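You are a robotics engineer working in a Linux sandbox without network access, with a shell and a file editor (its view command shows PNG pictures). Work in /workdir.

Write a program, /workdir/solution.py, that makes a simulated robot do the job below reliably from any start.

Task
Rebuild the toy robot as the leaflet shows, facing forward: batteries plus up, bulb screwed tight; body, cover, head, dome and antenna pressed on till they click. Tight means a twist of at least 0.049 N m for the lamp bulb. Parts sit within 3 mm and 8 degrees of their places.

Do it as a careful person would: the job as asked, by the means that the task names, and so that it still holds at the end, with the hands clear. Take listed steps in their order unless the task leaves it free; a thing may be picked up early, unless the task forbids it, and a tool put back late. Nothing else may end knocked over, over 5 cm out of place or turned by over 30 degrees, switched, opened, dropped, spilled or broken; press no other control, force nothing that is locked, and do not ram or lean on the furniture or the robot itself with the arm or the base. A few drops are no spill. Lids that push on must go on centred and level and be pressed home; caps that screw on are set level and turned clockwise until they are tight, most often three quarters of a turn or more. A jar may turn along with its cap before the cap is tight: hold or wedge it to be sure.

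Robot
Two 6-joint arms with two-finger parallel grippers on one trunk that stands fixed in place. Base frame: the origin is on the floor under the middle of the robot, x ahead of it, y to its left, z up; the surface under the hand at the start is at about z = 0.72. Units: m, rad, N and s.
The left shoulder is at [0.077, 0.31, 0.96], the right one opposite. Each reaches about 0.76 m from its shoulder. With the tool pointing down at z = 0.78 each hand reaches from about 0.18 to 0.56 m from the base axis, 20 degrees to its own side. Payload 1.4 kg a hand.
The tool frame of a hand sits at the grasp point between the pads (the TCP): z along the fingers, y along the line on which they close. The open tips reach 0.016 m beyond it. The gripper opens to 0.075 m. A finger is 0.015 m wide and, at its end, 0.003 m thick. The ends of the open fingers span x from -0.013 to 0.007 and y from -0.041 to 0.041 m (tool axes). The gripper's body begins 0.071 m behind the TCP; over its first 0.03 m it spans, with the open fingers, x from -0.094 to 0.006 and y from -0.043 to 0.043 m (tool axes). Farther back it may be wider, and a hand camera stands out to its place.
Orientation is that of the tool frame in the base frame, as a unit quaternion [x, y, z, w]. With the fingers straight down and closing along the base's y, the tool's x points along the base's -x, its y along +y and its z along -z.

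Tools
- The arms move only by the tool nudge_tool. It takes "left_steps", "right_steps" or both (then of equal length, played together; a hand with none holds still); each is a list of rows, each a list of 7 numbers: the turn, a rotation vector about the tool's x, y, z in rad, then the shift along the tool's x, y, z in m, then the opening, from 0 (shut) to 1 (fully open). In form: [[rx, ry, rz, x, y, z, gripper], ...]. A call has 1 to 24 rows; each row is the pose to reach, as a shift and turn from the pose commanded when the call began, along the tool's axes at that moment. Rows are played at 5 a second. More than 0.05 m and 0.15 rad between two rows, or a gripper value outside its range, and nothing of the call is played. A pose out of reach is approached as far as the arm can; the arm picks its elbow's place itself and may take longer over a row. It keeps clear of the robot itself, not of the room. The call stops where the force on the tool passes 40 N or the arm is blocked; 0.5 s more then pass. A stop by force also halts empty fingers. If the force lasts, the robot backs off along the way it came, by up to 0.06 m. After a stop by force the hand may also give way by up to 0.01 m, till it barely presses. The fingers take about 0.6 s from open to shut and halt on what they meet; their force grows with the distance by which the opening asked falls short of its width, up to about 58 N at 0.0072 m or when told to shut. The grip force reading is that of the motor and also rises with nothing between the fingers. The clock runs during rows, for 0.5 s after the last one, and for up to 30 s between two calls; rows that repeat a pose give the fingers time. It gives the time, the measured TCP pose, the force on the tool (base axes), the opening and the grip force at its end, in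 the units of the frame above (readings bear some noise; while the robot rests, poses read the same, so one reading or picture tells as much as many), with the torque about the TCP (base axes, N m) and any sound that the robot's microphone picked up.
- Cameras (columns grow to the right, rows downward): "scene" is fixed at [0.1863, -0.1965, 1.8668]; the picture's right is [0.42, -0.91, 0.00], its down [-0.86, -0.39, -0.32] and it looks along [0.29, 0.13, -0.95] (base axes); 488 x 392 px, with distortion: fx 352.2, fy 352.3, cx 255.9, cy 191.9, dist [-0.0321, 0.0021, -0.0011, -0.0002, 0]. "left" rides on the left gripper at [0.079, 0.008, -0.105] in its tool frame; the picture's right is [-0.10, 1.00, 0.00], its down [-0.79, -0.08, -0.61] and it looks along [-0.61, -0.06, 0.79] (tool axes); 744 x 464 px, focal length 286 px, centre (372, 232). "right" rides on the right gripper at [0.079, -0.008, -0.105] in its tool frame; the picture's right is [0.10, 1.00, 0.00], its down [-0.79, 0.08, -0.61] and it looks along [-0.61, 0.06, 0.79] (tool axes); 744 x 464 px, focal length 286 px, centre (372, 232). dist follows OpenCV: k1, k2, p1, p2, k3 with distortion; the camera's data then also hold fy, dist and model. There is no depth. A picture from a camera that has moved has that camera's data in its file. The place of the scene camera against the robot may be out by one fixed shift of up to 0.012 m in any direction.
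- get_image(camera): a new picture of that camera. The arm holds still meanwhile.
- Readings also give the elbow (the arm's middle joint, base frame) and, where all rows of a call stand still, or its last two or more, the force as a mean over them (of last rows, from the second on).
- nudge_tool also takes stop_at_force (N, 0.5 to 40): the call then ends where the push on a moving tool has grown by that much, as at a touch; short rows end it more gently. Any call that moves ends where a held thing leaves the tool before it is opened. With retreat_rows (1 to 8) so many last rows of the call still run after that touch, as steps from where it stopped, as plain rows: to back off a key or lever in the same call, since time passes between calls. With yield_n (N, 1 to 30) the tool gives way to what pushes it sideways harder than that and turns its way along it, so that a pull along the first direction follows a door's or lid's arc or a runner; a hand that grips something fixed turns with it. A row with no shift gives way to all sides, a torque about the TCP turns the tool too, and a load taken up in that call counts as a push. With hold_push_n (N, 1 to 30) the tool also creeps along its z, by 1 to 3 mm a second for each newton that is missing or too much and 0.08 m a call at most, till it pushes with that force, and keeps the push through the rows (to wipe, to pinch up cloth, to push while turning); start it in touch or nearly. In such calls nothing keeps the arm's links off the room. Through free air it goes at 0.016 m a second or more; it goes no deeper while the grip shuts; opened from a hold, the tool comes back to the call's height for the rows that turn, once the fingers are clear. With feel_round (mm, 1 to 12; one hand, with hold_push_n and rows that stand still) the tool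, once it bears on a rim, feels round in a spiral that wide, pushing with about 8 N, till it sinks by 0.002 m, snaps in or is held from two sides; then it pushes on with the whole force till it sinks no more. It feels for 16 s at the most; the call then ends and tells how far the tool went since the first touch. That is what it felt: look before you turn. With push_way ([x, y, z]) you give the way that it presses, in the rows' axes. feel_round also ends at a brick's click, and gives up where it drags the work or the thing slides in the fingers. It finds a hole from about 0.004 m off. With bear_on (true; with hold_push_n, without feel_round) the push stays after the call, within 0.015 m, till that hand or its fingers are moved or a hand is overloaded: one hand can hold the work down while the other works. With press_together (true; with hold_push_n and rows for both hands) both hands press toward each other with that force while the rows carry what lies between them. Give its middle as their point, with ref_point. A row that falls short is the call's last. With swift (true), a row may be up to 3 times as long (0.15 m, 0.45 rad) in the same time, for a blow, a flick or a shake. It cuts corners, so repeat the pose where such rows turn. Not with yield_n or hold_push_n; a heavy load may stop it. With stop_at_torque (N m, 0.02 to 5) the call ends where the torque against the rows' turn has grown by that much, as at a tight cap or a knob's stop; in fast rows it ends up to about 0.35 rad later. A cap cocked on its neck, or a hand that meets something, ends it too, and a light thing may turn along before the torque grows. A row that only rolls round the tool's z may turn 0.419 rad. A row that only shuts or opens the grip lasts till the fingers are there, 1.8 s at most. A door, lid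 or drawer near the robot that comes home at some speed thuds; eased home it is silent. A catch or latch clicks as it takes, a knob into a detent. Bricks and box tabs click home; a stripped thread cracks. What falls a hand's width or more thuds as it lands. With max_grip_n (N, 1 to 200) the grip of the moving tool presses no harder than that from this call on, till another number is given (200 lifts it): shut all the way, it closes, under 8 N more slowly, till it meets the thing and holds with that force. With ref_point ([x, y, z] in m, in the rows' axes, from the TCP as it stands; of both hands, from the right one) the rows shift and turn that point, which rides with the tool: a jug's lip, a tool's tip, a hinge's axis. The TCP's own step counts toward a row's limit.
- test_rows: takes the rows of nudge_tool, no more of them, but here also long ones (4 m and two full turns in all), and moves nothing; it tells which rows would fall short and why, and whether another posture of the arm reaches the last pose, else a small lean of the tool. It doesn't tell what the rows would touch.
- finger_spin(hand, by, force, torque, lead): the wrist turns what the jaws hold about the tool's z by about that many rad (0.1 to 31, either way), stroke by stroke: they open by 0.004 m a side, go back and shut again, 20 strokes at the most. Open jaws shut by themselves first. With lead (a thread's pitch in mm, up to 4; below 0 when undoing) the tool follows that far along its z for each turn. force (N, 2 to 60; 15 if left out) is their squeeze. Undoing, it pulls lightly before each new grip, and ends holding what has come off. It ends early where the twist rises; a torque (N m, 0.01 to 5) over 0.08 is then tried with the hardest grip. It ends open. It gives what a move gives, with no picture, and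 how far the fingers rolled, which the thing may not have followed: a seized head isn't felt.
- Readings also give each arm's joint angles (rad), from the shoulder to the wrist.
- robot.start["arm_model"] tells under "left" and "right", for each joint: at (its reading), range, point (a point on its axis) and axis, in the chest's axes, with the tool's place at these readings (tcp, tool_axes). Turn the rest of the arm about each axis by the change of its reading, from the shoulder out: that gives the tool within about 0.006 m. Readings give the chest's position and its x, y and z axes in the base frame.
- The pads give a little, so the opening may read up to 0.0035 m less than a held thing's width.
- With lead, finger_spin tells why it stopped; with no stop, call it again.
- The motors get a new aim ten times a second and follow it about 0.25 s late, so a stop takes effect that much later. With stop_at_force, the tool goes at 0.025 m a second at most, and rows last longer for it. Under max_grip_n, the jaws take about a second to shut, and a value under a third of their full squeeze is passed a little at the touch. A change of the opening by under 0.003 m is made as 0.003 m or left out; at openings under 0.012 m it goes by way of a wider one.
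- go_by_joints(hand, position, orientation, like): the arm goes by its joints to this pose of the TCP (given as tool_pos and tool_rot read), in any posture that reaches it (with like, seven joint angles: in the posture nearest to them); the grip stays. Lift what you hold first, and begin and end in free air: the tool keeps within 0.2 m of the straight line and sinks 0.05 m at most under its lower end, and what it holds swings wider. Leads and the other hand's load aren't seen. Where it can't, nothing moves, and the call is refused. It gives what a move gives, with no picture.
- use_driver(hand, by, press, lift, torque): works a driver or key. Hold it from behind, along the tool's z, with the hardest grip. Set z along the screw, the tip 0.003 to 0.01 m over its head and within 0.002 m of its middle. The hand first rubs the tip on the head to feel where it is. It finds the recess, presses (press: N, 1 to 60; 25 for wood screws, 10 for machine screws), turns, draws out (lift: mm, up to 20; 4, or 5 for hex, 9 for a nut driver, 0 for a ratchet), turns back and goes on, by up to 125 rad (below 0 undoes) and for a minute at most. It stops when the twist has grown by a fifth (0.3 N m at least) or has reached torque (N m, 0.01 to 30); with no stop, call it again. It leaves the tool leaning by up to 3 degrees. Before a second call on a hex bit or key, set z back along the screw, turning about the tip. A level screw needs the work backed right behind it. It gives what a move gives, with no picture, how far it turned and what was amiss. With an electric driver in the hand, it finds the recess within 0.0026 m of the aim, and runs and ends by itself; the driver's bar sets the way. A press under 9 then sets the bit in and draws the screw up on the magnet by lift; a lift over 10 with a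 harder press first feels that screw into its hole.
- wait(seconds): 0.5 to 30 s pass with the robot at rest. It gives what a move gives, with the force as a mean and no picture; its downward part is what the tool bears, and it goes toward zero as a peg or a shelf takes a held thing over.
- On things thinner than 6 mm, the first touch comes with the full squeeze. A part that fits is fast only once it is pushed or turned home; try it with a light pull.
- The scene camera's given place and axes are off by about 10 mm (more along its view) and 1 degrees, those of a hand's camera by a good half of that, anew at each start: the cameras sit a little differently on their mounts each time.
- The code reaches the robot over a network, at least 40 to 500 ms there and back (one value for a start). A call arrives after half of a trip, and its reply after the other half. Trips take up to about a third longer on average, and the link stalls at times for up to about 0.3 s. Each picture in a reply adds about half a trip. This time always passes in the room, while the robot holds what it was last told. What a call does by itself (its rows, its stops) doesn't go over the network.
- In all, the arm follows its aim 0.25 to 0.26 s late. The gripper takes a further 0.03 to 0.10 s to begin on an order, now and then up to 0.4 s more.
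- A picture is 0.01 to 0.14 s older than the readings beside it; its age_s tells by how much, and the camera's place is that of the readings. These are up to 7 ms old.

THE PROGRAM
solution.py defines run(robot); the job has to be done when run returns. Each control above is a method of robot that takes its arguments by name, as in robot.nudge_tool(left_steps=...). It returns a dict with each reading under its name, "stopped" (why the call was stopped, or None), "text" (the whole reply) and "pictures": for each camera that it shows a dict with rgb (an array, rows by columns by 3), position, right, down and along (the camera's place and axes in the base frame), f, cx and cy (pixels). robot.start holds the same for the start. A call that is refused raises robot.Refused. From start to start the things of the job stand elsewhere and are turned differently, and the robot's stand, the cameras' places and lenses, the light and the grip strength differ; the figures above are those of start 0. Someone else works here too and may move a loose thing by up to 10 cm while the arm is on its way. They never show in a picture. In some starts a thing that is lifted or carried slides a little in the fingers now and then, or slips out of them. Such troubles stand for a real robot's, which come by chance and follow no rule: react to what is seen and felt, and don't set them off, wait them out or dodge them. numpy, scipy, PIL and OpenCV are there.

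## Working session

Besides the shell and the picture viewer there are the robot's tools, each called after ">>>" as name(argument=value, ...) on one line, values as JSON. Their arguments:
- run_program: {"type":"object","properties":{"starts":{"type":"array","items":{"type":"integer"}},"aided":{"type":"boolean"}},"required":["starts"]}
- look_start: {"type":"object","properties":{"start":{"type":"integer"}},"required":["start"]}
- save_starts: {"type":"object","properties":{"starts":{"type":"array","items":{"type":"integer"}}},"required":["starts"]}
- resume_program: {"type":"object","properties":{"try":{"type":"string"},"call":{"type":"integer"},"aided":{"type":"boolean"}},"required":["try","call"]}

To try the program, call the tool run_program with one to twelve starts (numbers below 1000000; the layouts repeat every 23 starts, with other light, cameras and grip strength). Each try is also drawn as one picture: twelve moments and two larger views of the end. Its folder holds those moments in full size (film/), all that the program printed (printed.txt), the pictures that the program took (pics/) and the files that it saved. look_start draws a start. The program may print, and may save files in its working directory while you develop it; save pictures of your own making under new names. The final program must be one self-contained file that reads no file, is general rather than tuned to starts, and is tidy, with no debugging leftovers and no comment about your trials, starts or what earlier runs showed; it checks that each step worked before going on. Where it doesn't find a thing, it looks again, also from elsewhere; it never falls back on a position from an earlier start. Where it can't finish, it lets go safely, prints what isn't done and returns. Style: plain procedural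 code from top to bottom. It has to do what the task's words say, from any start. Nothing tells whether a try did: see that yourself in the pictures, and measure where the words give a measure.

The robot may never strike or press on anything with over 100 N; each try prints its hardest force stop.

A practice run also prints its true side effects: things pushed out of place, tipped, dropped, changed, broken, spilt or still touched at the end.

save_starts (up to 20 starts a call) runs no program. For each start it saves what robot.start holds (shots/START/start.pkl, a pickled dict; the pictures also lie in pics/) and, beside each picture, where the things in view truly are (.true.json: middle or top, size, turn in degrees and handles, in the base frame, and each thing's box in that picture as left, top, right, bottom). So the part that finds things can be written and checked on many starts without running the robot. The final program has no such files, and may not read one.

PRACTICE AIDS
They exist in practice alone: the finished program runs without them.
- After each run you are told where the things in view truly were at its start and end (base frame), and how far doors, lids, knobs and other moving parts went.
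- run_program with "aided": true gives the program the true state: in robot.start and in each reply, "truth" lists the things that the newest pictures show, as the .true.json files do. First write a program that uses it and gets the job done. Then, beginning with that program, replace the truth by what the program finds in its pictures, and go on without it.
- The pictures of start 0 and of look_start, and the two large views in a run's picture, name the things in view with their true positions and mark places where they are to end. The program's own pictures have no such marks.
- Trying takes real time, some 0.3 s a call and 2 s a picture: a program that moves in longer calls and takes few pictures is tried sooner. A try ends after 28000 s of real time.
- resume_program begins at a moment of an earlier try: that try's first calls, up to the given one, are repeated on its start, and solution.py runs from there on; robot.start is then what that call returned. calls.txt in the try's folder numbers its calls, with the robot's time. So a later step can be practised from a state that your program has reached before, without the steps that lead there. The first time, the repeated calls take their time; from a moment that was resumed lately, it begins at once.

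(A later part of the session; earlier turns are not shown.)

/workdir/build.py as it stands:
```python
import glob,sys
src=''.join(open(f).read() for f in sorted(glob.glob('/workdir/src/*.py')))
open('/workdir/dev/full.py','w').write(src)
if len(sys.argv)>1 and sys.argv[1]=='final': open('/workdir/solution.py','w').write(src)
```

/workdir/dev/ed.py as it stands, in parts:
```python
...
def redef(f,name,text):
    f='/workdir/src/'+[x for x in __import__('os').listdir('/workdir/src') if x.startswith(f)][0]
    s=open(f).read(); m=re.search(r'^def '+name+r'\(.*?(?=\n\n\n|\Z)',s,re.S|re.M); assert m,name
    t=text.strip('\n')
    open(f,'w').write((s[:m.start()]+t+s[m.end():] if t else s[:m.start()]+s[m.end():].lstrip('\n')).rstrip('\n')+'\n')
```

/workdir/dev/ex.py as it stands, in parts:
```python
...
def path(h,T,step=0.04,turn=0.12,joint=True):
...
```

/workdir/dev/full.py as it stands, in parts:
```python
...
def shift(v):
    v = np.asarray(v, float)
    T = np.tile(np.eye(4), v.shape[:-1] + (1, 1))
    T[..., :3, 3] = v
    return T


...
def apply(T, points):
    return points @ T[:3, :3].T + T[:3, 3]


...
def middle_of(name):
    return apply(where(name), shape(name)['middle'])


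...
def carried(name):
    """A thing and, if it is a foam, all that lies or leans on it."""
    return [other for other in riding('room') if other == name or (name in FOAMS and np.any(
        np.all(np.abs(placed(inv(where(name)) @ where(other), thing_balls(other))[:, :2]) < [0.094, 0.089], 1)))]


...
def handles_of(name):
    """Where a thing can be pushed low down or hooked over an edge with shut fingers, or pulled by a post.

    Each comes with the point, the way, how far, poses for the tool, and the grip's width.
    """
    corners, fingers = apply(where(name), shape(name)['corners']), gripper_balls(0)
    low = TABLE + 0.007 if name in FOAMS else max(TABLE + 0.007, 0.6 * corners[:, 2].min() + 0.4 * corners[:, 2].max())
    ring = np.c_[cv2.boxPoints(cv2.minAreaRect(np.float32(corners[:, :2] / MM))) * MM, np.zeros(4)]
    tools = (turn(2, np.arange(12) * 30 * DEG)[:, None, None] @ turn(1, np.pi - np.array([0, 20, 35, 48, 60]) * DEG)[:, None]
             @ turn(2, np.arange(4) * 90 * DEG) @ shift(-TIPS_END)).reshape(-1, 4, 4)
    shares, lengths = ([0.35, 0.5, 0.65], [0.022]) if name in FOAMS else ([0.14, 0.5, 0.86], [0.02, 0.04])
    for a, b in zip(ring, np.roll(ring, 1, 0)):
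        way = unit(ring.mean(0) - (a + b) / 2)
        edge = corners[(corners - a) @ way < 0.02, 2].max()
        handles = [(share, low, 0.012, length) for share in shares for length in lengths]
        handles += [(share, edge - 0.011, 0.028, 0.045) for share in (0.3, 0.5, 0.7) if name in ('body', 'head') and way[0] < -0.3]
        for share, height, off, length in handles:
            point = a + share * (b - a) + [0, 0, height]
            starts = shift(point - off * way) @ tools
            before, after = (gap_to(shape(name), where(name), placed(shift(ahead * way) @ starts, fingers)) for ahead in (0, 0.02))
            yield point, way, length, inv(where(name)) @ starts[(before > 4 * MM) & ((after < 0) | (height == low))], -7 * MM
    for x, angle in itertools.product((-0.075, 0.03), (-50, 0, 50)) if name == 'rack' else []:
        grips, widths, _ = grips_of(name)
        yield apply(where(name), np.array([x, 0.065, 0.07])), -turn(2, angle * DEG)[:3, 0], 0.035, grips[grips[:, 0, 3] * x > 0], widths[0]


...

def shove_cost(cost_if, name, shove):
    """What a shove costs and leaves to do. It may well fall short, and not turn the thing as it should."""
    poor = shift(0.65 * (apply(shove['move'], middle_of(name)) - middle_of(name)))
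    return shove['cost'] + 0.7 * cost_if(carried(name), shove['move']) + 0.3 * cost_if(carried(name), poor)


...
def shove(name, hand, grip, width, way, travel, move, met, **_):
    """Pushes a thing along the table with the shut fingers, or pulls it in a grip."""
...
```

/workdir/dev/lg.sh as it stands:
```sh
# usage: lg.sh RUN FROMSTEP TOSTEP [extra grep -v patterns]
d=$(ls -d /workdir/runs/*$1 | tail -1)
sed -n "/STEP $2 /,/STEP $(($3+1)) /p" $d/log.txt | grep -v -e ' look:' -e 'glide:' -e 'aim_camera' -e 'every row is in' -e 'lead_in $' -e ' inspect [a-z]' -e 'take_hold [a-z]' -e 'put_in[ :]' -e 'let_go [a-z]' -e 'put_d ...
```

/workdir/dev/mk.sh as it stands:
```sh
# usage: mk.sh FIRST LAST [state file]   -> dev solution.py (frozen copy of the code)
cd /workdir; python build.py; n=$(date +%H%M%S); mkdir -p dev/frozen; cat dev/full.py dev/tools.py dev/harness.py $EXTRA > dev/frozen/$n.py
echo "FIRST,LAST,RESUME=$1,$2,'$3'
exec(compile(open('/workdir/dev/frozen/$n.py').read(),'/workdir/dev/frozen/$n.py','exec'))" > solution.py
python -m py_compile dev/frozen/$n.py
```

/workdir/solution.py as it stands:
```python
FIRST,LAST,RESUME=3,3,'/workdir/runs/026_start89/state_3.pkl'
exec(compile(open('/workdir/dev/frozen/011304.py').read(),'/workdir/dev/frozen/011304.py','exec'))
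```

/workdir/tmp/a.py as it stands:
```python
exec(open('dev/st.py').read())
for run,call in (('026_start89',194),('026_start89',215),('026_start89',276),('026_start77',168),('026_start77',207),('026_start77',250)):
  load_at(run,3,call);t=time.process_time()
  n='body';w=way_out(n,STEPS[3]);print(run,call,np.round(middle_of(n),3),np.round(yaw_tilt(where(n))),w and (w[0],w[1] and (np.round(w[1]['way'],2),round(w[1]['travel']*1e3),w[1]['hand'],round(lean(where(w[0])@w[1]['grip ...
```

View /workdir/tmp/m.png

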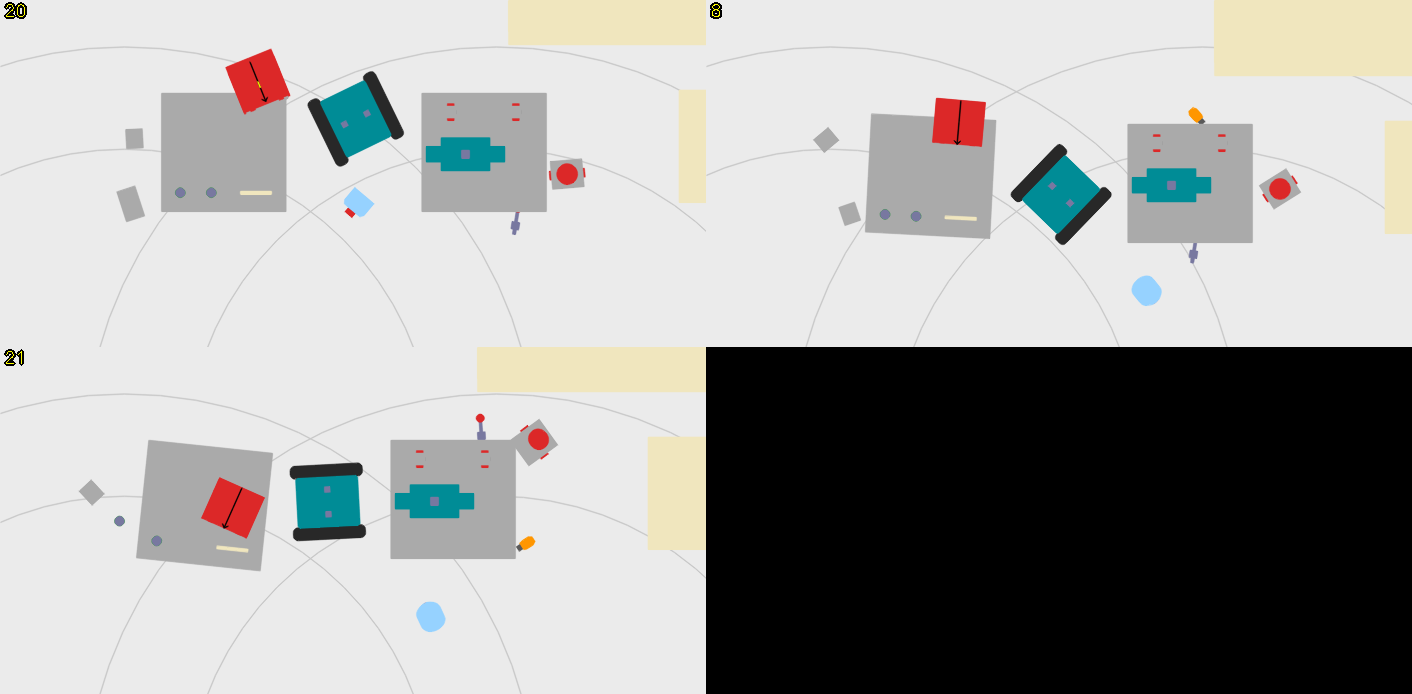

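```bash
cd /workdir; export OMP_NUM_THREADS=1 OPENBLAS_NUM_THREADS=1; python - <<'E'
import sys
sys.path.insert(0,'/workdir/dev'); from ed import *
sub('h',"and way[0] < -0.3]","and way[0] < -0.65]")
redef('h','shove_cost','''def shove_cost(cost_if, name, shove):
    """What a shove costs and leaves to do. It may well fall short and not turn the thing as it should, so it had better lead toward the robot."""
    travel = apply(shove['move'], middle_of(name)) - middle_of(name)
    return shove['cost'] + 40 * travel[0] + 0.7 * cost_if(carried(name), shove['move']) + 0.3 * cost_if(carried(name), shift(0.65 * travel))
''')
E
python build.py >/dev/null; python tmp/a.py; bash dev/mk.sh 3 3 /workdir/runs/026_start89/state_3.pkl
```

```text
026_start89 194 [0.66 0.09 0.76] [-67.  75.] ('body', (array([-0.92, -0.39,  0.  ]), 53, 'left', 48)) cpu 4.9
026_start89 215 [0.68 0.05 0.76] [-61.  90.] ('body', (array([-0.87, -0.49,  0.  ]), 51, 'left', 48)) cpu 4.3
026_start89 276 [0.7  0.1  0.75] [-85.  90.] ('body', (array([ 0.1, -1. ,  0. ]), 46, 'left', 35)) cpu 3.8
026_start77 168 [0.6  0.09 0.76] [-95.  90.] ('body', (array([-1.  ,  0.09,  0.  ]), 50, 'left', 35)) cpu 4.3
026_start77 207 [0.62 0.05 0.76] [-71.  75.] ('body', (array([-0.95, -0.32,  0.  ]), 50, 'left', 35)) cpu 4.4
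026_start77 250 [0.65 0.02 0.75] [-92.  90.] ('body', (array([-0.04, -1.  ,  0.  ]), 46, 'left', 48)) cpu 3.7
```

>>> resume_program(try="026_start89", call=191, aided=true)

```text
start 89: the program ran to its end; ended at 592 s after 121 calls; force stops 0; side effects: none; picture: runs/029_start89/film.png
truly, at the start (base frame, m): track base middle [0.609, -0.073, 0.767], turned -64.0 degrees; robot leg middle [0.577, 0.284, 0.745], turned -87.0 degrees; robot leg middle [0.472, 0.29, 0.733], turned 18.0 degrees; battery middle [0.49, 0.21, 0.748], turned -90.0 degrees; battery middle [0.49, 0.16, 0.748], turned -90.0 degrees; dial panel middle [0.49, 0.088, 0.754], turned -90.0 degrees; robot arm middle [0.62, -0.215, 0.779], turned -90.0 degrees; robot arm middle [0.62, -0.32, 0.779], turned -90.0 degrees; robot body middle [0.667, 0.084, 0.759], turned -68.0 degrees; shoulder cover middle [0.552, -0.25, 0.751], turned -90.0 degrees; robot head middle [0.52, -0.414, 0.741], turned -85.0 degrees; lamp bulb middle [0.487, -0.305, 0.742], turned -90.0 degrees; lamp dome middle [0.47, -0.074, 0.74], turned -130.0 degrees; antenna middle [0.447, -0.332, 0.726], turned 81.0 degrees; red price sign middle [0.29, -0.8, 0.737], turned -90.0 degrees; green size sign middle [0.37, -0.8, 0.737], turned -90.0 degrees
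truly, at the end (base frame, m): track base middle [0.323, -0.039, 0.767], turned -135.0 degrees; robot leg middle [0.337, -0.026, 0.775], turned -135.0 degrees; robot leg middle [0.309, -0.054, 0.775], turned -135.0 degrees; battery middle [0.49, 0.21, 0.748], turned -90.0 degrees; battery middle [0.49, 0.16, 0.748], turned -90.0 degrees; dial panel middle [0.49, 0.088, 0.754], turned -90.0 degrees; robot arm middle [0.62, -0.215, 0.779], turned -90.0 degrees; robot arm middle [0.62, -0.32, 0.779], turned -90.0 degrees; robot body middle [0.323, -0.039, 0.838], turned -135.0 degrees; shoulder cover middle [0.552, -0.25, 0.751], turned -90.0 degrees; robot head middle [0.52, -0.414, 0.741], turned -85.0 degrees; lamp bulb middle [0.487, -0.305, 0.742], turned -90.0 degrees; lamp dome middle [0.47, -0.074, 0.74], turned -130.0 degrees; antenna middle [0.447, -0.332, 0.726], turned 81.0 degrees; foam block middle [0.555, 0.14, 0.728], turned -90.0 degrees; foam block middle [0.555, -0.28, 0.762], turned -90.0 degrees
bod121 cpu21 mem201
```

```bash
cd /workdir; W=170 bash dev/lg.sh 029_start89 0 130 2>/dev/null | head -70
```

```text
(no output)
```

```bash
cd /workdir; cat dev/lg.sh; ls runs/029_start89; head -c 3000 runs/029_start89/log.txt
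```

```text
# usage: lg.sh RUN FROMSTEP TOSTEP [extra grep -v patterns]
d=$(ls -d /workdir/runs/*$1 | tail -1)
sed -n "/STEP $2 /,/STEP $(($3+1)) /p" $d/log.txt | grep -v -e ' look:' -e 'glide:' -e 'aim_camera' -e 'every row is in' -e 'lead_in $' -e ' inspect [a-z]' -e 'take_hold [a-z]' -e 'put_in[ :]' -e 'let_go [a-z]' -e 'put_down[ :]' ${4:+-e "$4"} ${5:+-e "$5"} | sed -e 's/ [0-9]*s\] */] /' -e 's/look_at_toy: //' | cut -c1-${W:-150}
calls.txt
film
film.png
log.txt
pics
printed.txt
rec.pkl
solution.py
state_3.pkl
state_4.pkl
[191 343s] ======== STEP 3 ('body', 'base', (0, 0, 80), 0)
[191 343s] locate 
[191 343s]  inspect body
[192 343s]   TEXT test_rows every row is in reach
[193 349s]   aim_camera: left dist 0.184 tilt 41
[194 349s]   look: l tray=0.92 body=0.73 battery 1=0.73 battery 2=0.70
[194 349s]  inspect: body True doubt 2.7 rivals 0 est [662, 89, 759] y-67 t75 true [667, 84, 759] y-68 t76
[194 349s] locate: body
[194 349s] plan: None
[194 349s] make_way 
[194 349s]  way_out: body -> body left w-7 way [-0.92 -0.39  0.  ] travel 53 cost 0.3
[194 349s]  shove body est [662, 89, 759] y-67 t75 true [667, 84, 759] y-68 t76
[196 357s]   TEXT test_rows every row is in reach
[198 361s]   look: l body=0.93
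[199 364s]    glide: [-0.0 0.1 -0.0 -0.3 -1.3 -0.3] F[1.0, 0.0, 0.2]
[199 364s]   bring 1 [-0.4 0.1 -0.8 16.7 -14.5 -20.6] > [-0.0 0.1 -0.0 -0.3 -1.3 -0.3]
[210 381s]   push_along: [2.1 0.8 2.1 1.0 10.0 -18.0] F[0.9, 0.4, -0.3]
[211 383s]   glide: [-0.0 0.1 0.0 -0.2 0.2 -1.4] F[-1.3, -0.4, -1.0]
[212 387s]   glide: [-0.1 0.5 -0.1 -1.2 1.2 -1.4] F[0.7, 0.1, -0.7]
[213 387s]   look: l body=0.48
[213 387s]   inspect body
[214 387s]    TEXT test_rows every row is in reach
[215 392s]    aim_camera: left dist 0.189 tilt 39
[216 392s]    adopt: body q0.75 rivals 1 est [599, 3, 767] y-50 t81 true [654, 54, 757] y-43 t90
[216 392s]    look: l body=0.35
[217 392s]    TEXT test_rows every row is in reach
[220 400s]    TEXT test_rows every row is in reach
[221 405s]    aim_camera: right dist 0.192 tilt 39
[222 405s]    adopt: body q0.84 rivals 0 est [650, 60, 757] y-42 t89 true [654, 54, 757] y-43 t90
[222 405s]    look: r tray=0.70 base=0.72 leg 1=0.62 leg 2=0.55 body=0.15 panel=0.85 dome=0.86
[222 405s]   inspect: body True doubt 2.9 rivals 0 est [650, 60, 757] y-42 t89 true [654, 54, 757] y-43 t90
[222 405s]  shove: est [650, 60, 757] y-42 t89 true [654, 54, 757] y-43 t90
[222 405s] make_way: True
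[222 405s] locate 
[222 405s]  inspect body
[223 405s]   TEXT test_rows every row is in reach
[224 412s]   aim_camera: left dist 0.186 tilt 50
[225 412s]   look: l rack=0.77 base=0.80 leg 2=0.58 body=0.89 panel=0.83 arm 1=0.57 dome=0.66
[225 412s]  inspect: body True doubt 2.7 rivals 0 est [650, 59, 757] y-42 t90 true [654, 54, 757] y-43 t90
[225 412s] locate: body
[225 412s] plan: body cost 5.2 left w70 lean 42>30 last False to [0.36 0.1  0.76] pad [-8. 12. 35.]
[225 412s] take_hold body
[227 417s]  TEXT test_rows every row is in reach
[229 422s]  look: l body=0.84
[230 425s]   glide: [0.0 -0.2 0.1 0.4 -0.6 1.0] F[2.7, -0.4, 0.5]
[231 427s]  bring 2 [0.2 0.3 0.2 3.5 -3.0 -8.6] > [0.1 -0.0 0.1 -0.5 -0.9 -0.0]
[232 427s]  look: l body=0.92
[233 430s]  bring 1 [0.1 0.1 0.1 -0.4 -1.0 0.0] > [0.3 0.0 0.2 -0.1 -0.4 -0.1]
[235 434s]  bring 2 [0.3 0.0 0.2 2.4 -2.7 -3.8] > [1.3 0.6 0.6 -0.7 0.4 -0.6]
[236 438s]  glide: [0.1 -0.1 0.1 0.4 -0.1 -1.7] F[-4.6, 2.0, -0.1]
[237 440s] take_hold: width 69.9/70.0 force 39.4 off [0.0 -0.0 -0.0 1.2 -0.0 1.8]
[238 443s] glide: [0.1 0.4 0.0 -0.3 0.6 0.4
```

```bash
cd /workdir; W=150 bash dev/lg.sh 029_start89 3 3 bring | sed -n 22,70p; cat src/f_motion.py
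```

```text
[243] check_hold body 0.86 moved [-0.1 -0.1 0.0 -0.1 -0.0 0.1] w69.9 est [329, 129, 781] y-128 t90 true [336, 128, 780] y-66 t90
[247] let_go: est [330, 130, 759] y128 t90 true [336, 128, 780] y-66 t90
[248] locate 
[252] inspect: body True doubt 2.0 rivals 0 est [330, 130, 759] y74 t90 true [336, 128, 759] y16 t90
[252] locate: body
[252] plan: body cost 1.2 left w53 lean 45>45 last True to [ 0.32 -0.04  0.8 ] pad [-31.   0.  37.]
[259] take_hold: width 52.8/52.6 force 39.8 off [-0.0 -0.1 0.1 -1.3 0.0 -0.3]
[261] check_hold body 0.67 moved [-0.3 0.1 -0.5 -0.5 -0.1 0.4] w52.8 est [331, 130, 789] y-6 t90 true [336, 128, 789] y-58 t90
[261] plan: body cost 0.6 left w53 lean 45>45 last True to [ 0.32 -0.04  0.8 ] pad [-29.  -0.  38.]
[268] check_hold body 0.81 moved [0.5 -0.4 0.2 0.1 -0.0 -0.7] w52.8 est [320, -35, 863] y-134 t1 true [324, -37, 862] y-135 t1
[272] off [1.0 0.6 0.1 -2.6 -0.3 25.4] s0.91 doubt 0.46
[278] off [0.4 0.2 -0.0 -0.6 2.0 19.9] s0.88 doubt 0.44
[282] dip: 7.8 z 812.9 F[4.9, -0.7, -0.7]
[284] off [-0.5 -0.4 0.0 0.7 -0.5 13.1] s0.85 doubt 0.42
[285] press: 2.0 at [320.  -36.  807.3] lean 44.8 F[1.0, 0.4, -0.2]
[288] off [-0.2 0.6 -0.6 -0.6 -0.5 7.8] s0.87 doubt 0.44
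[288] lead_in: True
[288] lower_in 
[289] lower_in: True
[292] let_go: est [319, -37, 839] y-134 t0 true [323, -39, 845] y-135 t1
[292] finish 
[294] off [-0.1 -0.1 0.2 -0.1 -0.5 2.1] s0.92 doubt 0.52
[294] press_on_top 
[303] dip: 7.0 z 872.1 F[-1.7, 2.6, 0.2]
[304] press: 6 at [318.5 -36.7 870.7] lean 0.8 F[1.0, -0.9, 9.1]
[305] press: 11 at [317.8 -37.1 869.4] lean 0.7 F[1.5, -2.2, 15.2]
[306] press: 15 at [317.  -37.6 868.8] lean 0.8 F[1.4, -1.7, 19.0]
[307] press: 18 at [316.5 -37.8 868.1] lean 0.9 F[0.0, 0.9, 20.2]
[308] TEXT nudge_tool heard: snap
[308] press: 21 at [315.5 -36.4 865.5] lean 1.2 F[1.2, -1.4, 24.5]
[310] finish: False
[310] finish 
[312] off [0.2 0.3 0.5 -0.3 -0.5 0.6] s0.82 doubt 0.64
[312] finish: True


# ---------------------------------------------------------------- Moving soft arms

STIFFNESS = np.array([80, 80, 80, 10, 10, 10.0])                # N m / rad
FRICTION = np.array([5.5, 7, 4.5, 9, 9.5, 9]) * 1e-3            # how far an unloaded joint trails its aim as it slides
JUMP = np.array([1.2, 3, 3, 1.8, 1.8, 2]) * 1e-3                # how far off a short slide may end
CREEPING = np.array([0.055, 0.01, 0.025, 0.05, 0.035, 0.05])    # the share of a smaller lead that a joint makes up in a second
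WEIGHTS = dict(base=5, body=1.4, cover=0.6, head=0.6, leg=0.45, battery=0.23, arm=0.25)  # N
SLIDES = np.array(list(itertools.product((False, True), repeat=6)))
ROW_TIME = 0.2


def leads(hand, q):
    """How far the aim must lead each joint to bear the weights, and how much farther to make it slide."""
    load = [(WEIGHTS.get(kind_of(name), 0.1), 6, apply(frames[name]['pose'], shape(name)['middle'])) for name in riding(hand)]
    own, load = own_weight(q), own_weight(q, load)
    return arms[hand]['bias'] - (0.04 * own + load) / STIFFNESS, FRICTION + np.abs(own + load) * [0, 0.14, 0.14, 0.07, 0.07, 0] / STIFFNESS


def at_rest(hand):
    """The aim that leaves the joints unstrained where they stand."""
    return arms[hand]['q'] + leads(hand, arms[hand]['q'])[0]


def rows_for(hand, aims):
    steps = inv(forward(hand, arms[hand]['aim'])) @ forward(hand, np.array(aims))
    return [untwist(step).tolist() + [float(np.clip(arms[hand]['opening'] / (75 * MM), 0, 1))] for step in steps]


def play(hand, aims, opening=None, **options):
    """Plays joint aims as rows. After a stop the arm is eased where it stands."""
    arm = arms[hand]
    arm['opening'] = arm['opening'] if opening is None else min(opening, 75 * MM)
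    aims, rows = np.clip(aims, LOWEST - [0, 0, 0.1, 0, 0, 0], HIGHEST), []
    for a, b in zip([arm['aim'], *aims], aims):
        step = inv(forward(hand, a)) @ forward(hand, b)
        rows += list(np.linspace(a, b, int(max(np.linalg.norm(step[:3, 3]) / 0.044, angle_of(step) / 0.135)) + 2)[1:])
    for first in range(0, len(rows), 24):
        reply = now['robot'].nudge_tool(**{hand + '_steps': rows_for(hand, rows[first:first + 24])}, **options)
        take_in(reply)
        arm['aim'] = rows[:first + 24][-1]
        if reply['stopped'] or 'out of reach' in reply['text']:
            ease(hand)
            raise RuntimeError(f'the {hand} arm was stopped ({reply["stopped"] or "out of reach"})')


def ease(hand):
    """Sets the arm's aim to where it stands."""
    arms[hand]['aim'] = np.clip(at_rest(hand), LOWEST - [0, 0, 0.1, 0, 0, 0], HIGHEST)
    T = forward(hand, arms[hand]['aim'])
    try:
        take_in(now['robot'].go_by_joints(hand=hand, position=T[:3, 3].tolist(), orientation=Rotation.from_matrix(T[:3, :3]).as_quat().tolist(),
                                          like=list(now['reply'][hand + '_joint angles'])))
    except now['robot'].Refused:
        print(f'The {hand} arm could not be eased.')


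def follow(hand, way, opening=None, **options):
    """Leads the joints along a way by as much as they trail, and leaves them unstrained at its end."""
    arm, (bearing, friction) = arms[hand], leads(hand, way)
    steps, sense = np.diff([arm['q'], *way], axis=0), [np.zeros(6)]
    for step in steps:
        sense.append(np.clip(sense[-1] + step / 0.003, -1, 1))
    aims = way + bearing + friction * sense[1:]
    play(hand, [*aims, aims[-1], aims[-1], way[-1] + bearing[-1]], opening, **options)
    return np.abs(steps[-5:].sum(0)) > 0.02


def glide(hand, T, pace=0.008, opening=None, **options):
    """Moves the tool in a straight line, by so much a row."""
    start = where(hand)
    change = untwist(inv(start) @ T)
    count = int(max(np.linalg.norm(change[3:]), 0.1 * np.linalg.norm(change[:3])) / pace) + 2
    way = joints_for(hand, np.array([start @ twist(change * (k + 1) / count) for k in range(count)]))
    if leeway(way).min() < -0.02:
        raise RuntimeError(f'a pose is out of the {hand} arm\'s reach')
    follow(hand, way, opening, **options)


def passable(hand, way, then):
    """Asks the robot whether an arm could go this way, and then the other arm that, without meeting each other or its body."""
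    way, other = way[np.linspace(len(way) - 1, 0, min(len(way), 20)).astype(int)[::-1]], OTHER[hand]
    rows = {hand + '_steps': rows_for(hand, [*way] + [way[-1]] * len(then)), other + '_steps': rows_for(other, [arms[other]['aim']] * len(way) + [*then])}
    return 'would meet' not in now['robot'].test_rows(**rows)['text']


def go(hand, goal, opening=None, beside=None):
    """Takes the arm to these joint angles by a clear way, slowly where that is narrow.

    The other arm makes room if it must, unless it is to stay and to go on through the joint angles given as beside.
    """
    arm, other = arms[hand], OTHER[hand]
    if opening is not None and abs(opening - arm['opening']) > 2 * MM and not riding(hand):
        set_jaws(hand, opening)
    found = find_way(hand, goal, 0.018) or find_way(hand, goal, 0.011)
    if found is None or not passable(hand, found[0], beside or []):
        if beside is None and travel_of(arms[other]['q'], home(other)) > 0.03:
            go(other, home(other), beside=[])
            return go(hand, goal, beside=[])
        raise RuntimeError(f'the {hand} arm has no clear way')
    way = np.vstack([arm['q'], found[0]])
    pace = np.minimum(np.clip(1.4 * found[1], 0.01, 0.04), 0.007 + 0.7 * travel_of(way[1:], goal))
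    rows = np.r_[0, np.cumsum(travel_of(way[1:], way[:-1]) / pace)]
    times = np.linspace(0, rows[-1], int(rows[-1]) + 2)[1:]
    slid = follow(hand, np.array([np.interp(times, rows, joint) for joint in way.T]).T)
    if np.abs(arm['q'] - goal).max() > 0.06:
        ease(hand)
        raise RuntimeError(f'the {hand} arm fell short')
    arm.update(bias=arm['bias'] + 0.08 * slid * np.clip(goal - arm['q'], -0.008, 0.008), drag=np.zeros((2, 6)),
               trail=[*arm['trail'][-8:], *way[::len(way) // 8 + 1]])


def home(hand):
    return backward(hand, shift([0.29, 0.4 * SIDE[hand], 0.97]) @ DOWN)


def claim(hand, *tools):
    """Notes where a hand is about to work, and sends the other arm home if that stands close to there."""
    q, other = joints_for(hand, np.array(tools)), OTHER[hand]
    now.update(trying=[(hand, q[0])], worker=hand)
    if gap_to_arm(other, arms[other]['q'], all_balls(hand, q)).min() < 0.028:
        go(other, home(other), beside=[])


def set_jaws(hand, opening, **options):
    play(hand, [arms[hand]['aim']], opening, **options)


def relax(hand):
    """Takes the strain off the joints where they stand. After a click it bears down a little, so as not to pull the catch open."""
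    give = point_rates(hand, TIPS)[5] / STIFFNESS
    play(hand, np.linspace(arms[hand]['aim'], at_rest(hand) - 3.0 * give * now['clicked'], 9 if now['clicked'] else 4)[1:])


def point_rates(hand, point):
    """How each joint turns the tool and shifts one of its points, in the room's axes."""
    q = arms[hand]['q']
    return adjoint(inv(pose(where(hand)[:3, :3].T, point))) @ jacobian(hand, q + joint_error(hand, q))


def miss_of(hand, T, point):
    """The turn and the shift of one of the tool's points that are still to be made, in the room's axes."""
    tool = where(hand)
    return np.r_[untwist(T @ inv(tool))[:3], apply(T, point) - apply(tool, point)]


def inch(hand, miss, rates):
    """Makes up a small miss by sliding as few joints as will do; the others creep, with leads too small to make them jump."""
    arm, (bearing, friction) = arms[hand], leads(hand, arms[hand]['q'])
    counts = np.where(SLIDES.any(1), 7, 18)
    reach = np.where(SLIDES, 0.03, 0.6 * friction * CREEPING * ROW_TIME * counts[:, None])
    scaled = rates * reach[:, None]
    pulls = np.linalg.inv(np.eye(6) + scaled @ np.swapaxes(scaled, 1, 2)) @ miss
    best = np.argmin(pulls @ miss + SLIDES @ np.sum((rates * JUMP) ** 2, 0))
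    step, slides, count, start = reach[best] * (pulls[best] @ scaled[best]), SLIDES[best], counts[best], arm['q']
    way, share = ((step > 0).astype(int), np.arange(6)), CREEPING * ROW_TIME * count
    trail = friction + arm['drag'][way]
    lead = np.where(slides, trail, np.minimum(1.5 * np.abs(step) / share, 0.6 * trail)) * np.sign(step)
    step = np.where(slides, step, lead * share)
    aims = start + bearing + lead + np.outer(np.minimum(np.arange(count) / (count - 4), 1), step)
    play(hand, [*aims, start + bearing + step])
    slid = slides | ((arm['q'] - start - step) * np.sign(step) > 0.002)
    arm['drag'][way] = np.where(slid, np.clip((aims[-1] - bearing - arm['q']) * np.sign(step) - friction, -0.005, 0.008), arm['drag'][way])


def bring(hand, T, point, degrees, millimetres, tries=5):
    """Brings the tool and one of its points this near to a pose."""
    weight = 1 / np.sqrt(np.diag(spread(degrees, millimetres)))
    if np.linalg.norm(miss_of(hand, T, point)[3:]) > 0.007:
        glide(hand, T, 0.005)
    for _ in range(tries):
        if np.linalg.norm(weight * miss_of(hand, T, point)) > 1:
            inch(hand, weight * miss_of(hand, T, point), weight[:, None] * point_rates(hand, point))


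def dip(hand, point, depth):
    """Lowers or raises a point of the tool by the shoulder alone. The other joints stick, so it keeps its line."""
    only, step = np.eye(6)[1], -depth / point_rates(hand, point)[5, 1]
    lead = at_rest(hand) + only * np.sign(step) * (leads(hand, arms[hand]['q'])[1] + arms[hand]['drag'][int(step > 0)])
    play(hand, [lead + only * step * share for share in (0, 0.25, 0.5, 0.75, 1, 1, 1)] + [at_rest(hand) + only * step])


def press(hand, point, force, sway=0.0):
    """Bears straight down with a point of the tool, each joint leading by as much as it will give, and may sway round (both in N)."""
    give, friction = point_rates(hand, point)[3:] / STIFFNESS, leads(hand, arms[hand]['q'])[1]
    aim = at_rest(hand) - force * give[2] - friction * np.tanh(force * give[2] / 0.015)
    sides = sway * np.array([(np.cos(a), np.sin(a)) for a in np.arange(12) * np.pi / 5]) @ give[:2]
    circle = aim + sides + FRICTION * np.tanh(sides / 0.004) if sway else []
    play(hand, [*np.linspace(arms[hand]['aim'], aim, 5)[1:], *circle, aim, aim])


def push_along(hand, goal, way):
    """Pushes with the fingertips along a way to a pose, a little harder each time that they stick."""
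    force, before = 0.5, np.inf
    for _ in range(22):
        left = miss_of(hand, goal, TIPS_END)[3:] @ way
        if left < 3 * MM:
            break
        force, before = min(force + (before - left < 3.5 * MM), 12), left
        q = joints_for(hand, shift(-way * max(left - 8 * MM, 0)) @ goal)
        (bearing, friction), lead = leads(hand, q), force * way @ point_rates(hand, TIPS_END)[3:] / STIFFNESS
        aim = q + bearing + lead + friction * np.tanh((q - arms[hand]['q'] + lead) / 0.006)
        play(hand, [*np.linspace(arms[hand]['aim'], aim, 4)[1:], aim])
    relax(hand)
```

```bash
cd /workdir; cp -r src dev/src_029; cat build.py; cat src/a_geometry.py src/d_world.py
```

```text
import glob,sys
src=''.join(open(f).read() for f in sorted(glob.glob('/workdir/src/*.py')))
open('/workdir/dev/full.py','w').write(src)
if len(sys.argv)>1 and sys.argv[1]=='final': open('/workdir/solution.py','w').write(src)
"""Rebuilds the toy robot from its leaflet with two soft arms and their hand cameras.

The parts are found by fitting their shapes to the pictures. One filter holds their places together with the
errors of the arms and cameras. Each part is picked up, regripped on the table if need be, lined up over its
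seat under both cameras, put in and checked.
"""
import contextlib
import functools
import itertools

import cv2
import numpy as np
from scipy.optimize import lsq_linear
from scipy.sparse.csgraph import dijkstra
from scipy.spatial import ConvexHull
from scipy.spatial.distance import cdist
from scipy.spatial.transform import Rotation

MM, DEG = 0.001, np.pi / 180
TABLE = 0.72
SIDE = {'left': 1.0, 'right': -1.0}
OTHER = {'left': 'right', 'right': 'left'}


# ---------------------------------------------------------------- Poses (4 x 4) and twists (turn, then shift)

def unit(v):
    return v / (np.linalg.norm(v, axis=-1, keepdims=True) + 1e-12)


def shift(v):
    v = np.asarray(v, float)
    T = np.tile(np.eye(4), v.shape[:-1] + (1, 1))
    T[..., :3, 3] = v
    return T


def rise(height):
    return shift(np.multiply.outer(height, [0, 0, 1.0]))


def turn(axis, angle):
    T = np.tile(np.eye(4), np.shape(angle) + (1, 1))
    i, j = (axis + 1) % 3, (axis + 2) % 3
    T[..., i, i] = T[..., j, j] = np.cos(angle)
    T[..., j, i] = np.sin(angle)
    T[..., i, j] = -T[..., j, i]
    return T


def pose(R, p):
    T = shift(p)
    T[..., :3, :3] = R[..., :3, :3]
    return T


def inv(T):
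    R = np.swapaxes(T[..., :3, :3], -1, -2)
    return pose(R, -(R @ T[..., :3, 3:])[..., 0])


def apply(T, points):
    return points @ T[:3, :3].T + T[:3, 3]


def skew(v):
    return np.array([[0, -v[2], v[1]], [v[2], 0, -v[0]], [-v[1], v[0], 0]])


def twist(d):
    return pose(cv2.Rodrigues(np.array(d[:3], float))[0], d[3:])


def untwist(T):
    R = T[:3, :3]
    sine = np.array([R[2, 1] - R[1, 2], R[0, 2] - R[2, 0], R[1, 0] - R[0, 1]]) / 2
    return np.r_[sine if np.trace(R) > 2.9999 else cv2.Rodrigues(R.copy())[0][:, 0], T[:3, 3]]


def angle_of(T):
    return np.arccos(np.clip((T[..., 0, 0] + T[..., 1, 1] + T[..., 2, 2] - 1) / 2, -1, 1))


def adjoint(T):
    A = np.zeros((6, 6))
    A[:3, :3] = A[3:, 3:] = T[:3, :3]
    A[3:, :3] = skew(T[:3, 3]) @ T[:3, :3]
    return A


def spread(degrees, millimetres):
    """The covariance of a twist."""
    return np.diag(np.r_[np.ones(3) * degrees * DEG, np.ones(3) * millimetres * MM] ** 2)


def spread_about(T, point, degrees, millimetres):
    """The same for a body at T that turns about one of its points, with the figures given along the room's axes."""
    A = adjoint(pose(T[:3, :3].T, point))
    return A @ spread(degrees, millimetres) @ A.T


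# ---------------------------------------------------------------- The arms' joints

LINKS = [((0, 0, 0), 2, 1, 0), ((0.02, 0, 0), 1, 1, 0), ((0, 0, 0.264), 1, 1, -90), ((0.245, 0, 0.06), 1, 1, -90),
         ((0, 0, -0.074), 0, -1, 0), ((0, 0, 0), 2, -1, 0)]  # offset, axis, sense, degrees at a reading of nought
DOWN = np.diag([-1.0, 1, -1, 1])
WRIST_TO_TOOL = np.array([0.044, 0, 0.1663])
TIPS, TIPS_END = np.array([(-1, 0, 12), (-0.6, 0, 15)]) * MM
LOWEST = np.array([-1.32, -1.536, 0.5, -1.536, -1.536, -2.059])
HIGHEST = np.array([1.32, 2.059, 3.054, 1.536, 1.536, 2.059])


def shoulder(hand):
    return np.array([0.06, 0.3 * SIDE[hand], 0.96])


def link_poses(hand, q):
    """The poses of the six links and of the tool, for joint angles of shape (..., 6)."""
    frames = [shift(shoulder(hand))]
    for i, (offset, axis, sense, nought) in enumerate(LINKS):
        frames.append(frames[-1] @ shift(offset) @ turn(axis, sense * q[..., i] + nought * DEG))
    return frames[1:] + [frames[-1] @ DOWN @ shift(WRIST_TO_TOOL)]


def forward(hand, q):
    return link_poses(hand, q)[6]


def jacobian(hand, q):
    """The twist of the tool, in its own axes, for each joint's turn."""
    frames = link_poses(hand, q)
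    back = inv(frames[6])
    return np.array([sense * adjoint(back @ F)[:, axis] for F, (_, axis, sense, _) in zip(frames, LINKS)]).T


def backward(hand, T):
    """The joint angles for tool poses. The farther one is out of reach, the farther the elbow comes out beyond its range."""
    upper, fore, kink, wrist = 0.264, np.hypot(0.245, 0.06), np.arctan2(0.06, 0.245), 0.074
    x, y, z = np.moveaxis(T[..., :3, 3] - T[..., :3, :3] @ WRIST_TO_TOOL - shoulder(hand), -1, 0)
    swing = np.arctan2(y, x)
    R = turn(2, -swing) @ T
    pitch = np.arctan2(-R[..., 0, 2], -R[..., 2, 2])
    side = -np.arcsin(np.clip(R[..., 1, 2], -1, 1))
    R = turn(0, side) @ turn(1, -pitch) @ R
    out, up = np.hypot(x, y) - 0.02 + wrist * np.sin(pitch), z + wrist * np.cos(pitch)
    cosine = (out ** 2 + up ** 2 - upper ** 2 - fore ** 2) / (2 * upper * fore)
    bend = np.arccos(np.clip(cosine, -1, 1))
    lean = np.arctan2(out, up) - np.arctan2(fore * np.sin(bend), upper + fore * np.cos(bend))
    elbow = bend + kink - 1.3 * np.maximum(cosine - 1, 0)
    return np.stack([swing, lean, elbow, pitch + np.pi - lean - bend - kink, side, np.arctan2(R[..., 0, 1], R[..., 1, 1])], -1)


def leeway(q):
    """How far (rad) the joints keep from their ends; below 0 is out of reach."""
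    return np.minimum(q - LOWEST, HIGHEST - q).min(-1)


def own_weight(q, weights=((14, 1, (0, 0, 0.17)), (12, 2, (0.16, 0, 0.05)), (4, 4, (0, 0, 0)), (7, 5, (0, 0, -0.07)))):
    """About the torque (N m) on each joint from the arm's weight, or from given weights (N, link, place on it)."""
    frames, torque = link_poses('left', q), np.zeros(q.shape)
    for weight, link, middle in weights:
        point = (frames[link] @ np.r_[middle, 1])[..., :3]
        for i in range(1, min(link, 5) + 1):
            axis, arm = LINKS[i][2] * frames[i][..., :3, LINKS[i][1]], point - frames[i][..., :3, 3]
            torque[..., i] += weight * (axis[..., 1] * arm[..., 0] - axis[..., 0] * arm[..., 1])
    return torque


def read_joints(hand, reply):
    """The joint angles of a reply, sharpened by its finer reading of the tool's position."""
    a, s = reply[hand + '_joint angles'], -SIDE[hand]
    q = np.array([s * a[0], a[1], a[3], a[4], s * (a[5] - np.pi / 2), s * a[6]])
    J = jacobian(hand, q)[3:]
    miss = apply(inv(forward(hand, q)), np.array(reply[hand + '_tool_pos']))
    return q + J.T @ np.linalg.solve(J @ J.T + 0.003 * np.eye(3), miss)


# ---------------------------------------------------------------- One Kalman filter for the things and the arms' errors

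PARTS = ['base', 'leg 1', 'leg 2', 'body', 'battery 1', 'battery 2', 'panel', 'cover', 'arm 1', 'arm 2', 'head', 'bulb', 'dome', 'antenna']
FOAMS = ['rack', 'tray']
BLOCKS = ['stand'] + [f'{hand} {what}' for hand in SIDE for what in ('shoulder', 'camera', 'offset', 'sag', 'drift')] + FOAMS + PARTS
SPAN = {name: slice(6 * i, 6 * i + 6) for i, name in enumerate(BLOCKS)}
SIZE = 6 * len(BLOCKS)
DRIFT = np.array([1.2, 1.2, 1.5, 3, 3, 3]) * 1e-3

now = {}     # the robot, its last reply and the filter's covariance
arms = {}    # for each hand: its joints as read and as aimed, its jaws, its camera's colour gains
frames = {}  # for each thing, camera and shoulder: what it is on, and its pose there
errors = {}  # for each hand: its joints' offsets, their sag under the arm's weight, and the rest, which drifts


def kind_of(name):
    return name.split()[0]


def shape(name):
    return model_of(kind_of(name))


def known():
    return [name for name in FOAMS + PARTS if name in frames]


def riding(parent):
    """The things that a hand or a thing carries."""
    return [name for name in known() if frames[name]['on'] == parent]


def put(name, T):
    """Gives a thing a pose that owes nothing to what was known of it."""
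    frames[name]['pose'] = T
    now['P'][SPAN[name]] = now['P'][:, SPAN[name]] = 0


def enter(name, parent, T, covariance):
    frames.setdefault(name, dict(best=0, fumbles=0)).update(on=parent, misses=0, trust=0, resting=False)
    put(name, T)
    loosen(name, covariance)


def loosen(name, covariance):
    now['P'][SPAN[name], SPAN[name]] += covariance


def begin(robot):
    now.clear()
    now.update(robot=robot, reply=robot.start, P=np.zeros((SIZE, SIZE)), clicked=False, worker='left', failed=[], trying=[])
    frames.clear()
    enter('stand', 'room', np.eye(4), spread_about(np.eye(4), [0, 0, 0.9], [0.5, 0.8, 0], [0, 0, 4]))
    for hand in SIDE:
        q, picture = read_joints(hand, robot.start), robot.start['pictures'][hand]
        arms[hand] = dict(q=q, aim=q, opening=75 * MM, width=75 * MM, gain=np.ones(3), bias=np.zeros(6), drag=np.zeros((2, 6)), trail=[])
        axes, _, more = np.linalg.svd(np.array([picture['right'], picture['down'], picture['along']]).T)
        enter(hand + ' shoulder', 'stand', np.eye(4), spread_about(np.eye(4), shoulder(hand), 0.3, 2))
        enter(hand + ' camera', hand, inv(forward(hand, q)) @ pose(axes @ more, picture['position']), spread(0.6, 5))
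        for what, sigma in dict(offset=np.array([1, 1, 1, 3, 3, 3]) * DEG, sag=np.array([0, 2, 2, 5, 5, 5]) * 1e-3, drift=DRIFT).items():
            errors[f'{hand} {what}'] = np.zeros(6)
            loosen(f'{hand} {what}', np.diag(sigma ** 2))


def take_in(reply):
    """Notes a reply's readings. The farther an arm has gone, the less is left of what was known of its drift."""
    sounds = reply['text'].partition('heard:')[2]
    now.update(reply=reply, clicked=(now['clicked'] or 'snap' in sounds or 'click' in sounds) and 'pop' not in sounds)
    for hand, arm in arms.items():
        q, drift = read_joints(hand, reply), hand + ' drift'
        kept = np.exp(-np.linalg.norm(q - arm['q']) / 0.3)
        errors[drift] *= kept
        now['P'][SPAN[drift]] *= kept
        now['P'][:, SPAN[drift]] *= kept
        loosen(drift, np.diag((1 - kept ** 2) * DRIFT ** 2))
        arm.update(q=q, width=reply[hand + '_gripper_width'])


def joint_error(hand, q):
    return errors[hand + ' offset'] + errors[hand + ' sag'] * own_weight(q) + errors[hand + ' drift']


def step_up(name):
    """What a hand, camera or thing is on, and its pose there."""
    if name in SIDE:
        return name + ' shoulder', forward(name, arms[name]['q'] + joint_error(name, arms[name]['q']))
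    return frames[name]['on'], frames[name]['pose']


def where(name):
    if name == 'room':
        return np.eye(4)
    parent, T = step_up(name)
    return where(parent) @ T


def middle_of(name):
    return apply(where(name), shape(name)['middle'])


def sway(name):
    """The twist of a hand, camera or thing, in its own axes, for each number in the filter."""
    J = np.zeros((6, SIZE))
    if name == 'room':
        return J
    if name in SIDE:
        q = arms[name]['q']
        J[:, SPAN[name + ' offset']] = J[:, SPAN[name + ' drift']] = jacobian(name, q + joint_error(name, q))
        J[:, SPAN[name + ' sag']] = J[:, SPAN[name + ' offset']] * own_weight(q)
    else:
        J[:, SPAN[name]] = np.eye(6)
    parent, T = step_up(name)
    return J + adjoint(inv(T)) @ sway(parent)


def relative(frame, name):
    """The pose of a thing in a frame, and its sway there."""
    T = inv(where(frame)) @ where(name)
    return T, sway(name) - adjoint(inv(T)) @ sway(frame)


def learn(J, information, pull):
    PJ = now['P'] @ J.T
    gain = PJ @ np.linalg.inv(np.eye(len(J)) + information @ J @ PJ)
    P = now['P'] - gain @ information @ PJ.T
    now['P'], change = (P + P.T) / 2, gain @ pull
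    for name, frame in frames.items():
        frame['pose'] = frame['pose'] @ twist(change[SPAN[name]])
    for name in errors:
        errors[name] += change[SPAN[name]]


def beliefs():
    return now['P'].copy(), {name: frame['pose'] for name, frame in frames.items()}, {name: error.copy() for name, error in errors.items()}


def go_back_to(P, poses, old_errors):
    now['P'] = P.copy()
    errors.update({name: error.copy() for name, error in old_errors.items()})
    for name, T in poses.items():
        frames[name]['pose'] = T


def assume(frame, name, wanted, point, degrees, millimetres):
    """Tells the filter that a thing has this pose in a frame, within so much about and along the frame's axes at one of its points."""
    T, J = relative(frame, name)
    A = adjoint(inv(pose(wanted[:3, :3].T, point)))
    firm = np.linalg.inv(spread(degrees, millimetres))
    learn(A @ J, firm, firm @ A @ untwist(inv(T) @ wanted))


def move_onto(parent, name):
    """From now on the thing goes with this parent."""
    T, J = relative(parent, name)
    F = np.eye(SIZE)
    F[SPAN[name]] = J
    now['P'] = F @ now['P'] @ F.T
    frames[name].update(on=parent, pose=T)


def disturb(name, degrees, millimetres):
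    """The thing may have moved by so much about and along the room's axes."""
    loosen(name, spread_about(where(name), shape(name)['middle'], degrees, millimetres))


def play_in_jaws(name, degrees, millimetres):
    """The covariance of a held thing that may have slid by so much between the pads."""
    A = adjoint(inv(frames[name]['pose']) @ shift(TIPS))
    return A @ spread(np.minimum(degrees * np.array([0.25, 1, 0.25]), [0.5, 90, 0.5]), millimetres * np.array([1, 0.08, 1])) @ A.T


def relabel(name, S):
    """Turns the thing's own frame."""
    F = np.eye(SIZE)
    F[SPAN[name], SPAN[name]] = adjoint(inv(S))
    now['P'] = F @ now['P'] @ F.T
    frames[name]['pose'] = frames[name]['pose'] @ S


def tool_at(hand, q):
    return where(hand + ' shoulder') @ forward(hand, q + joint_error(hand, q))


def joints_for(hand, T):
    """The joint readings at which the tool truly has these poses."""
    q = backward(hand, inv(where(hand + ' shoulder')) @ T)
    return q - joint_error(hand, q)
```

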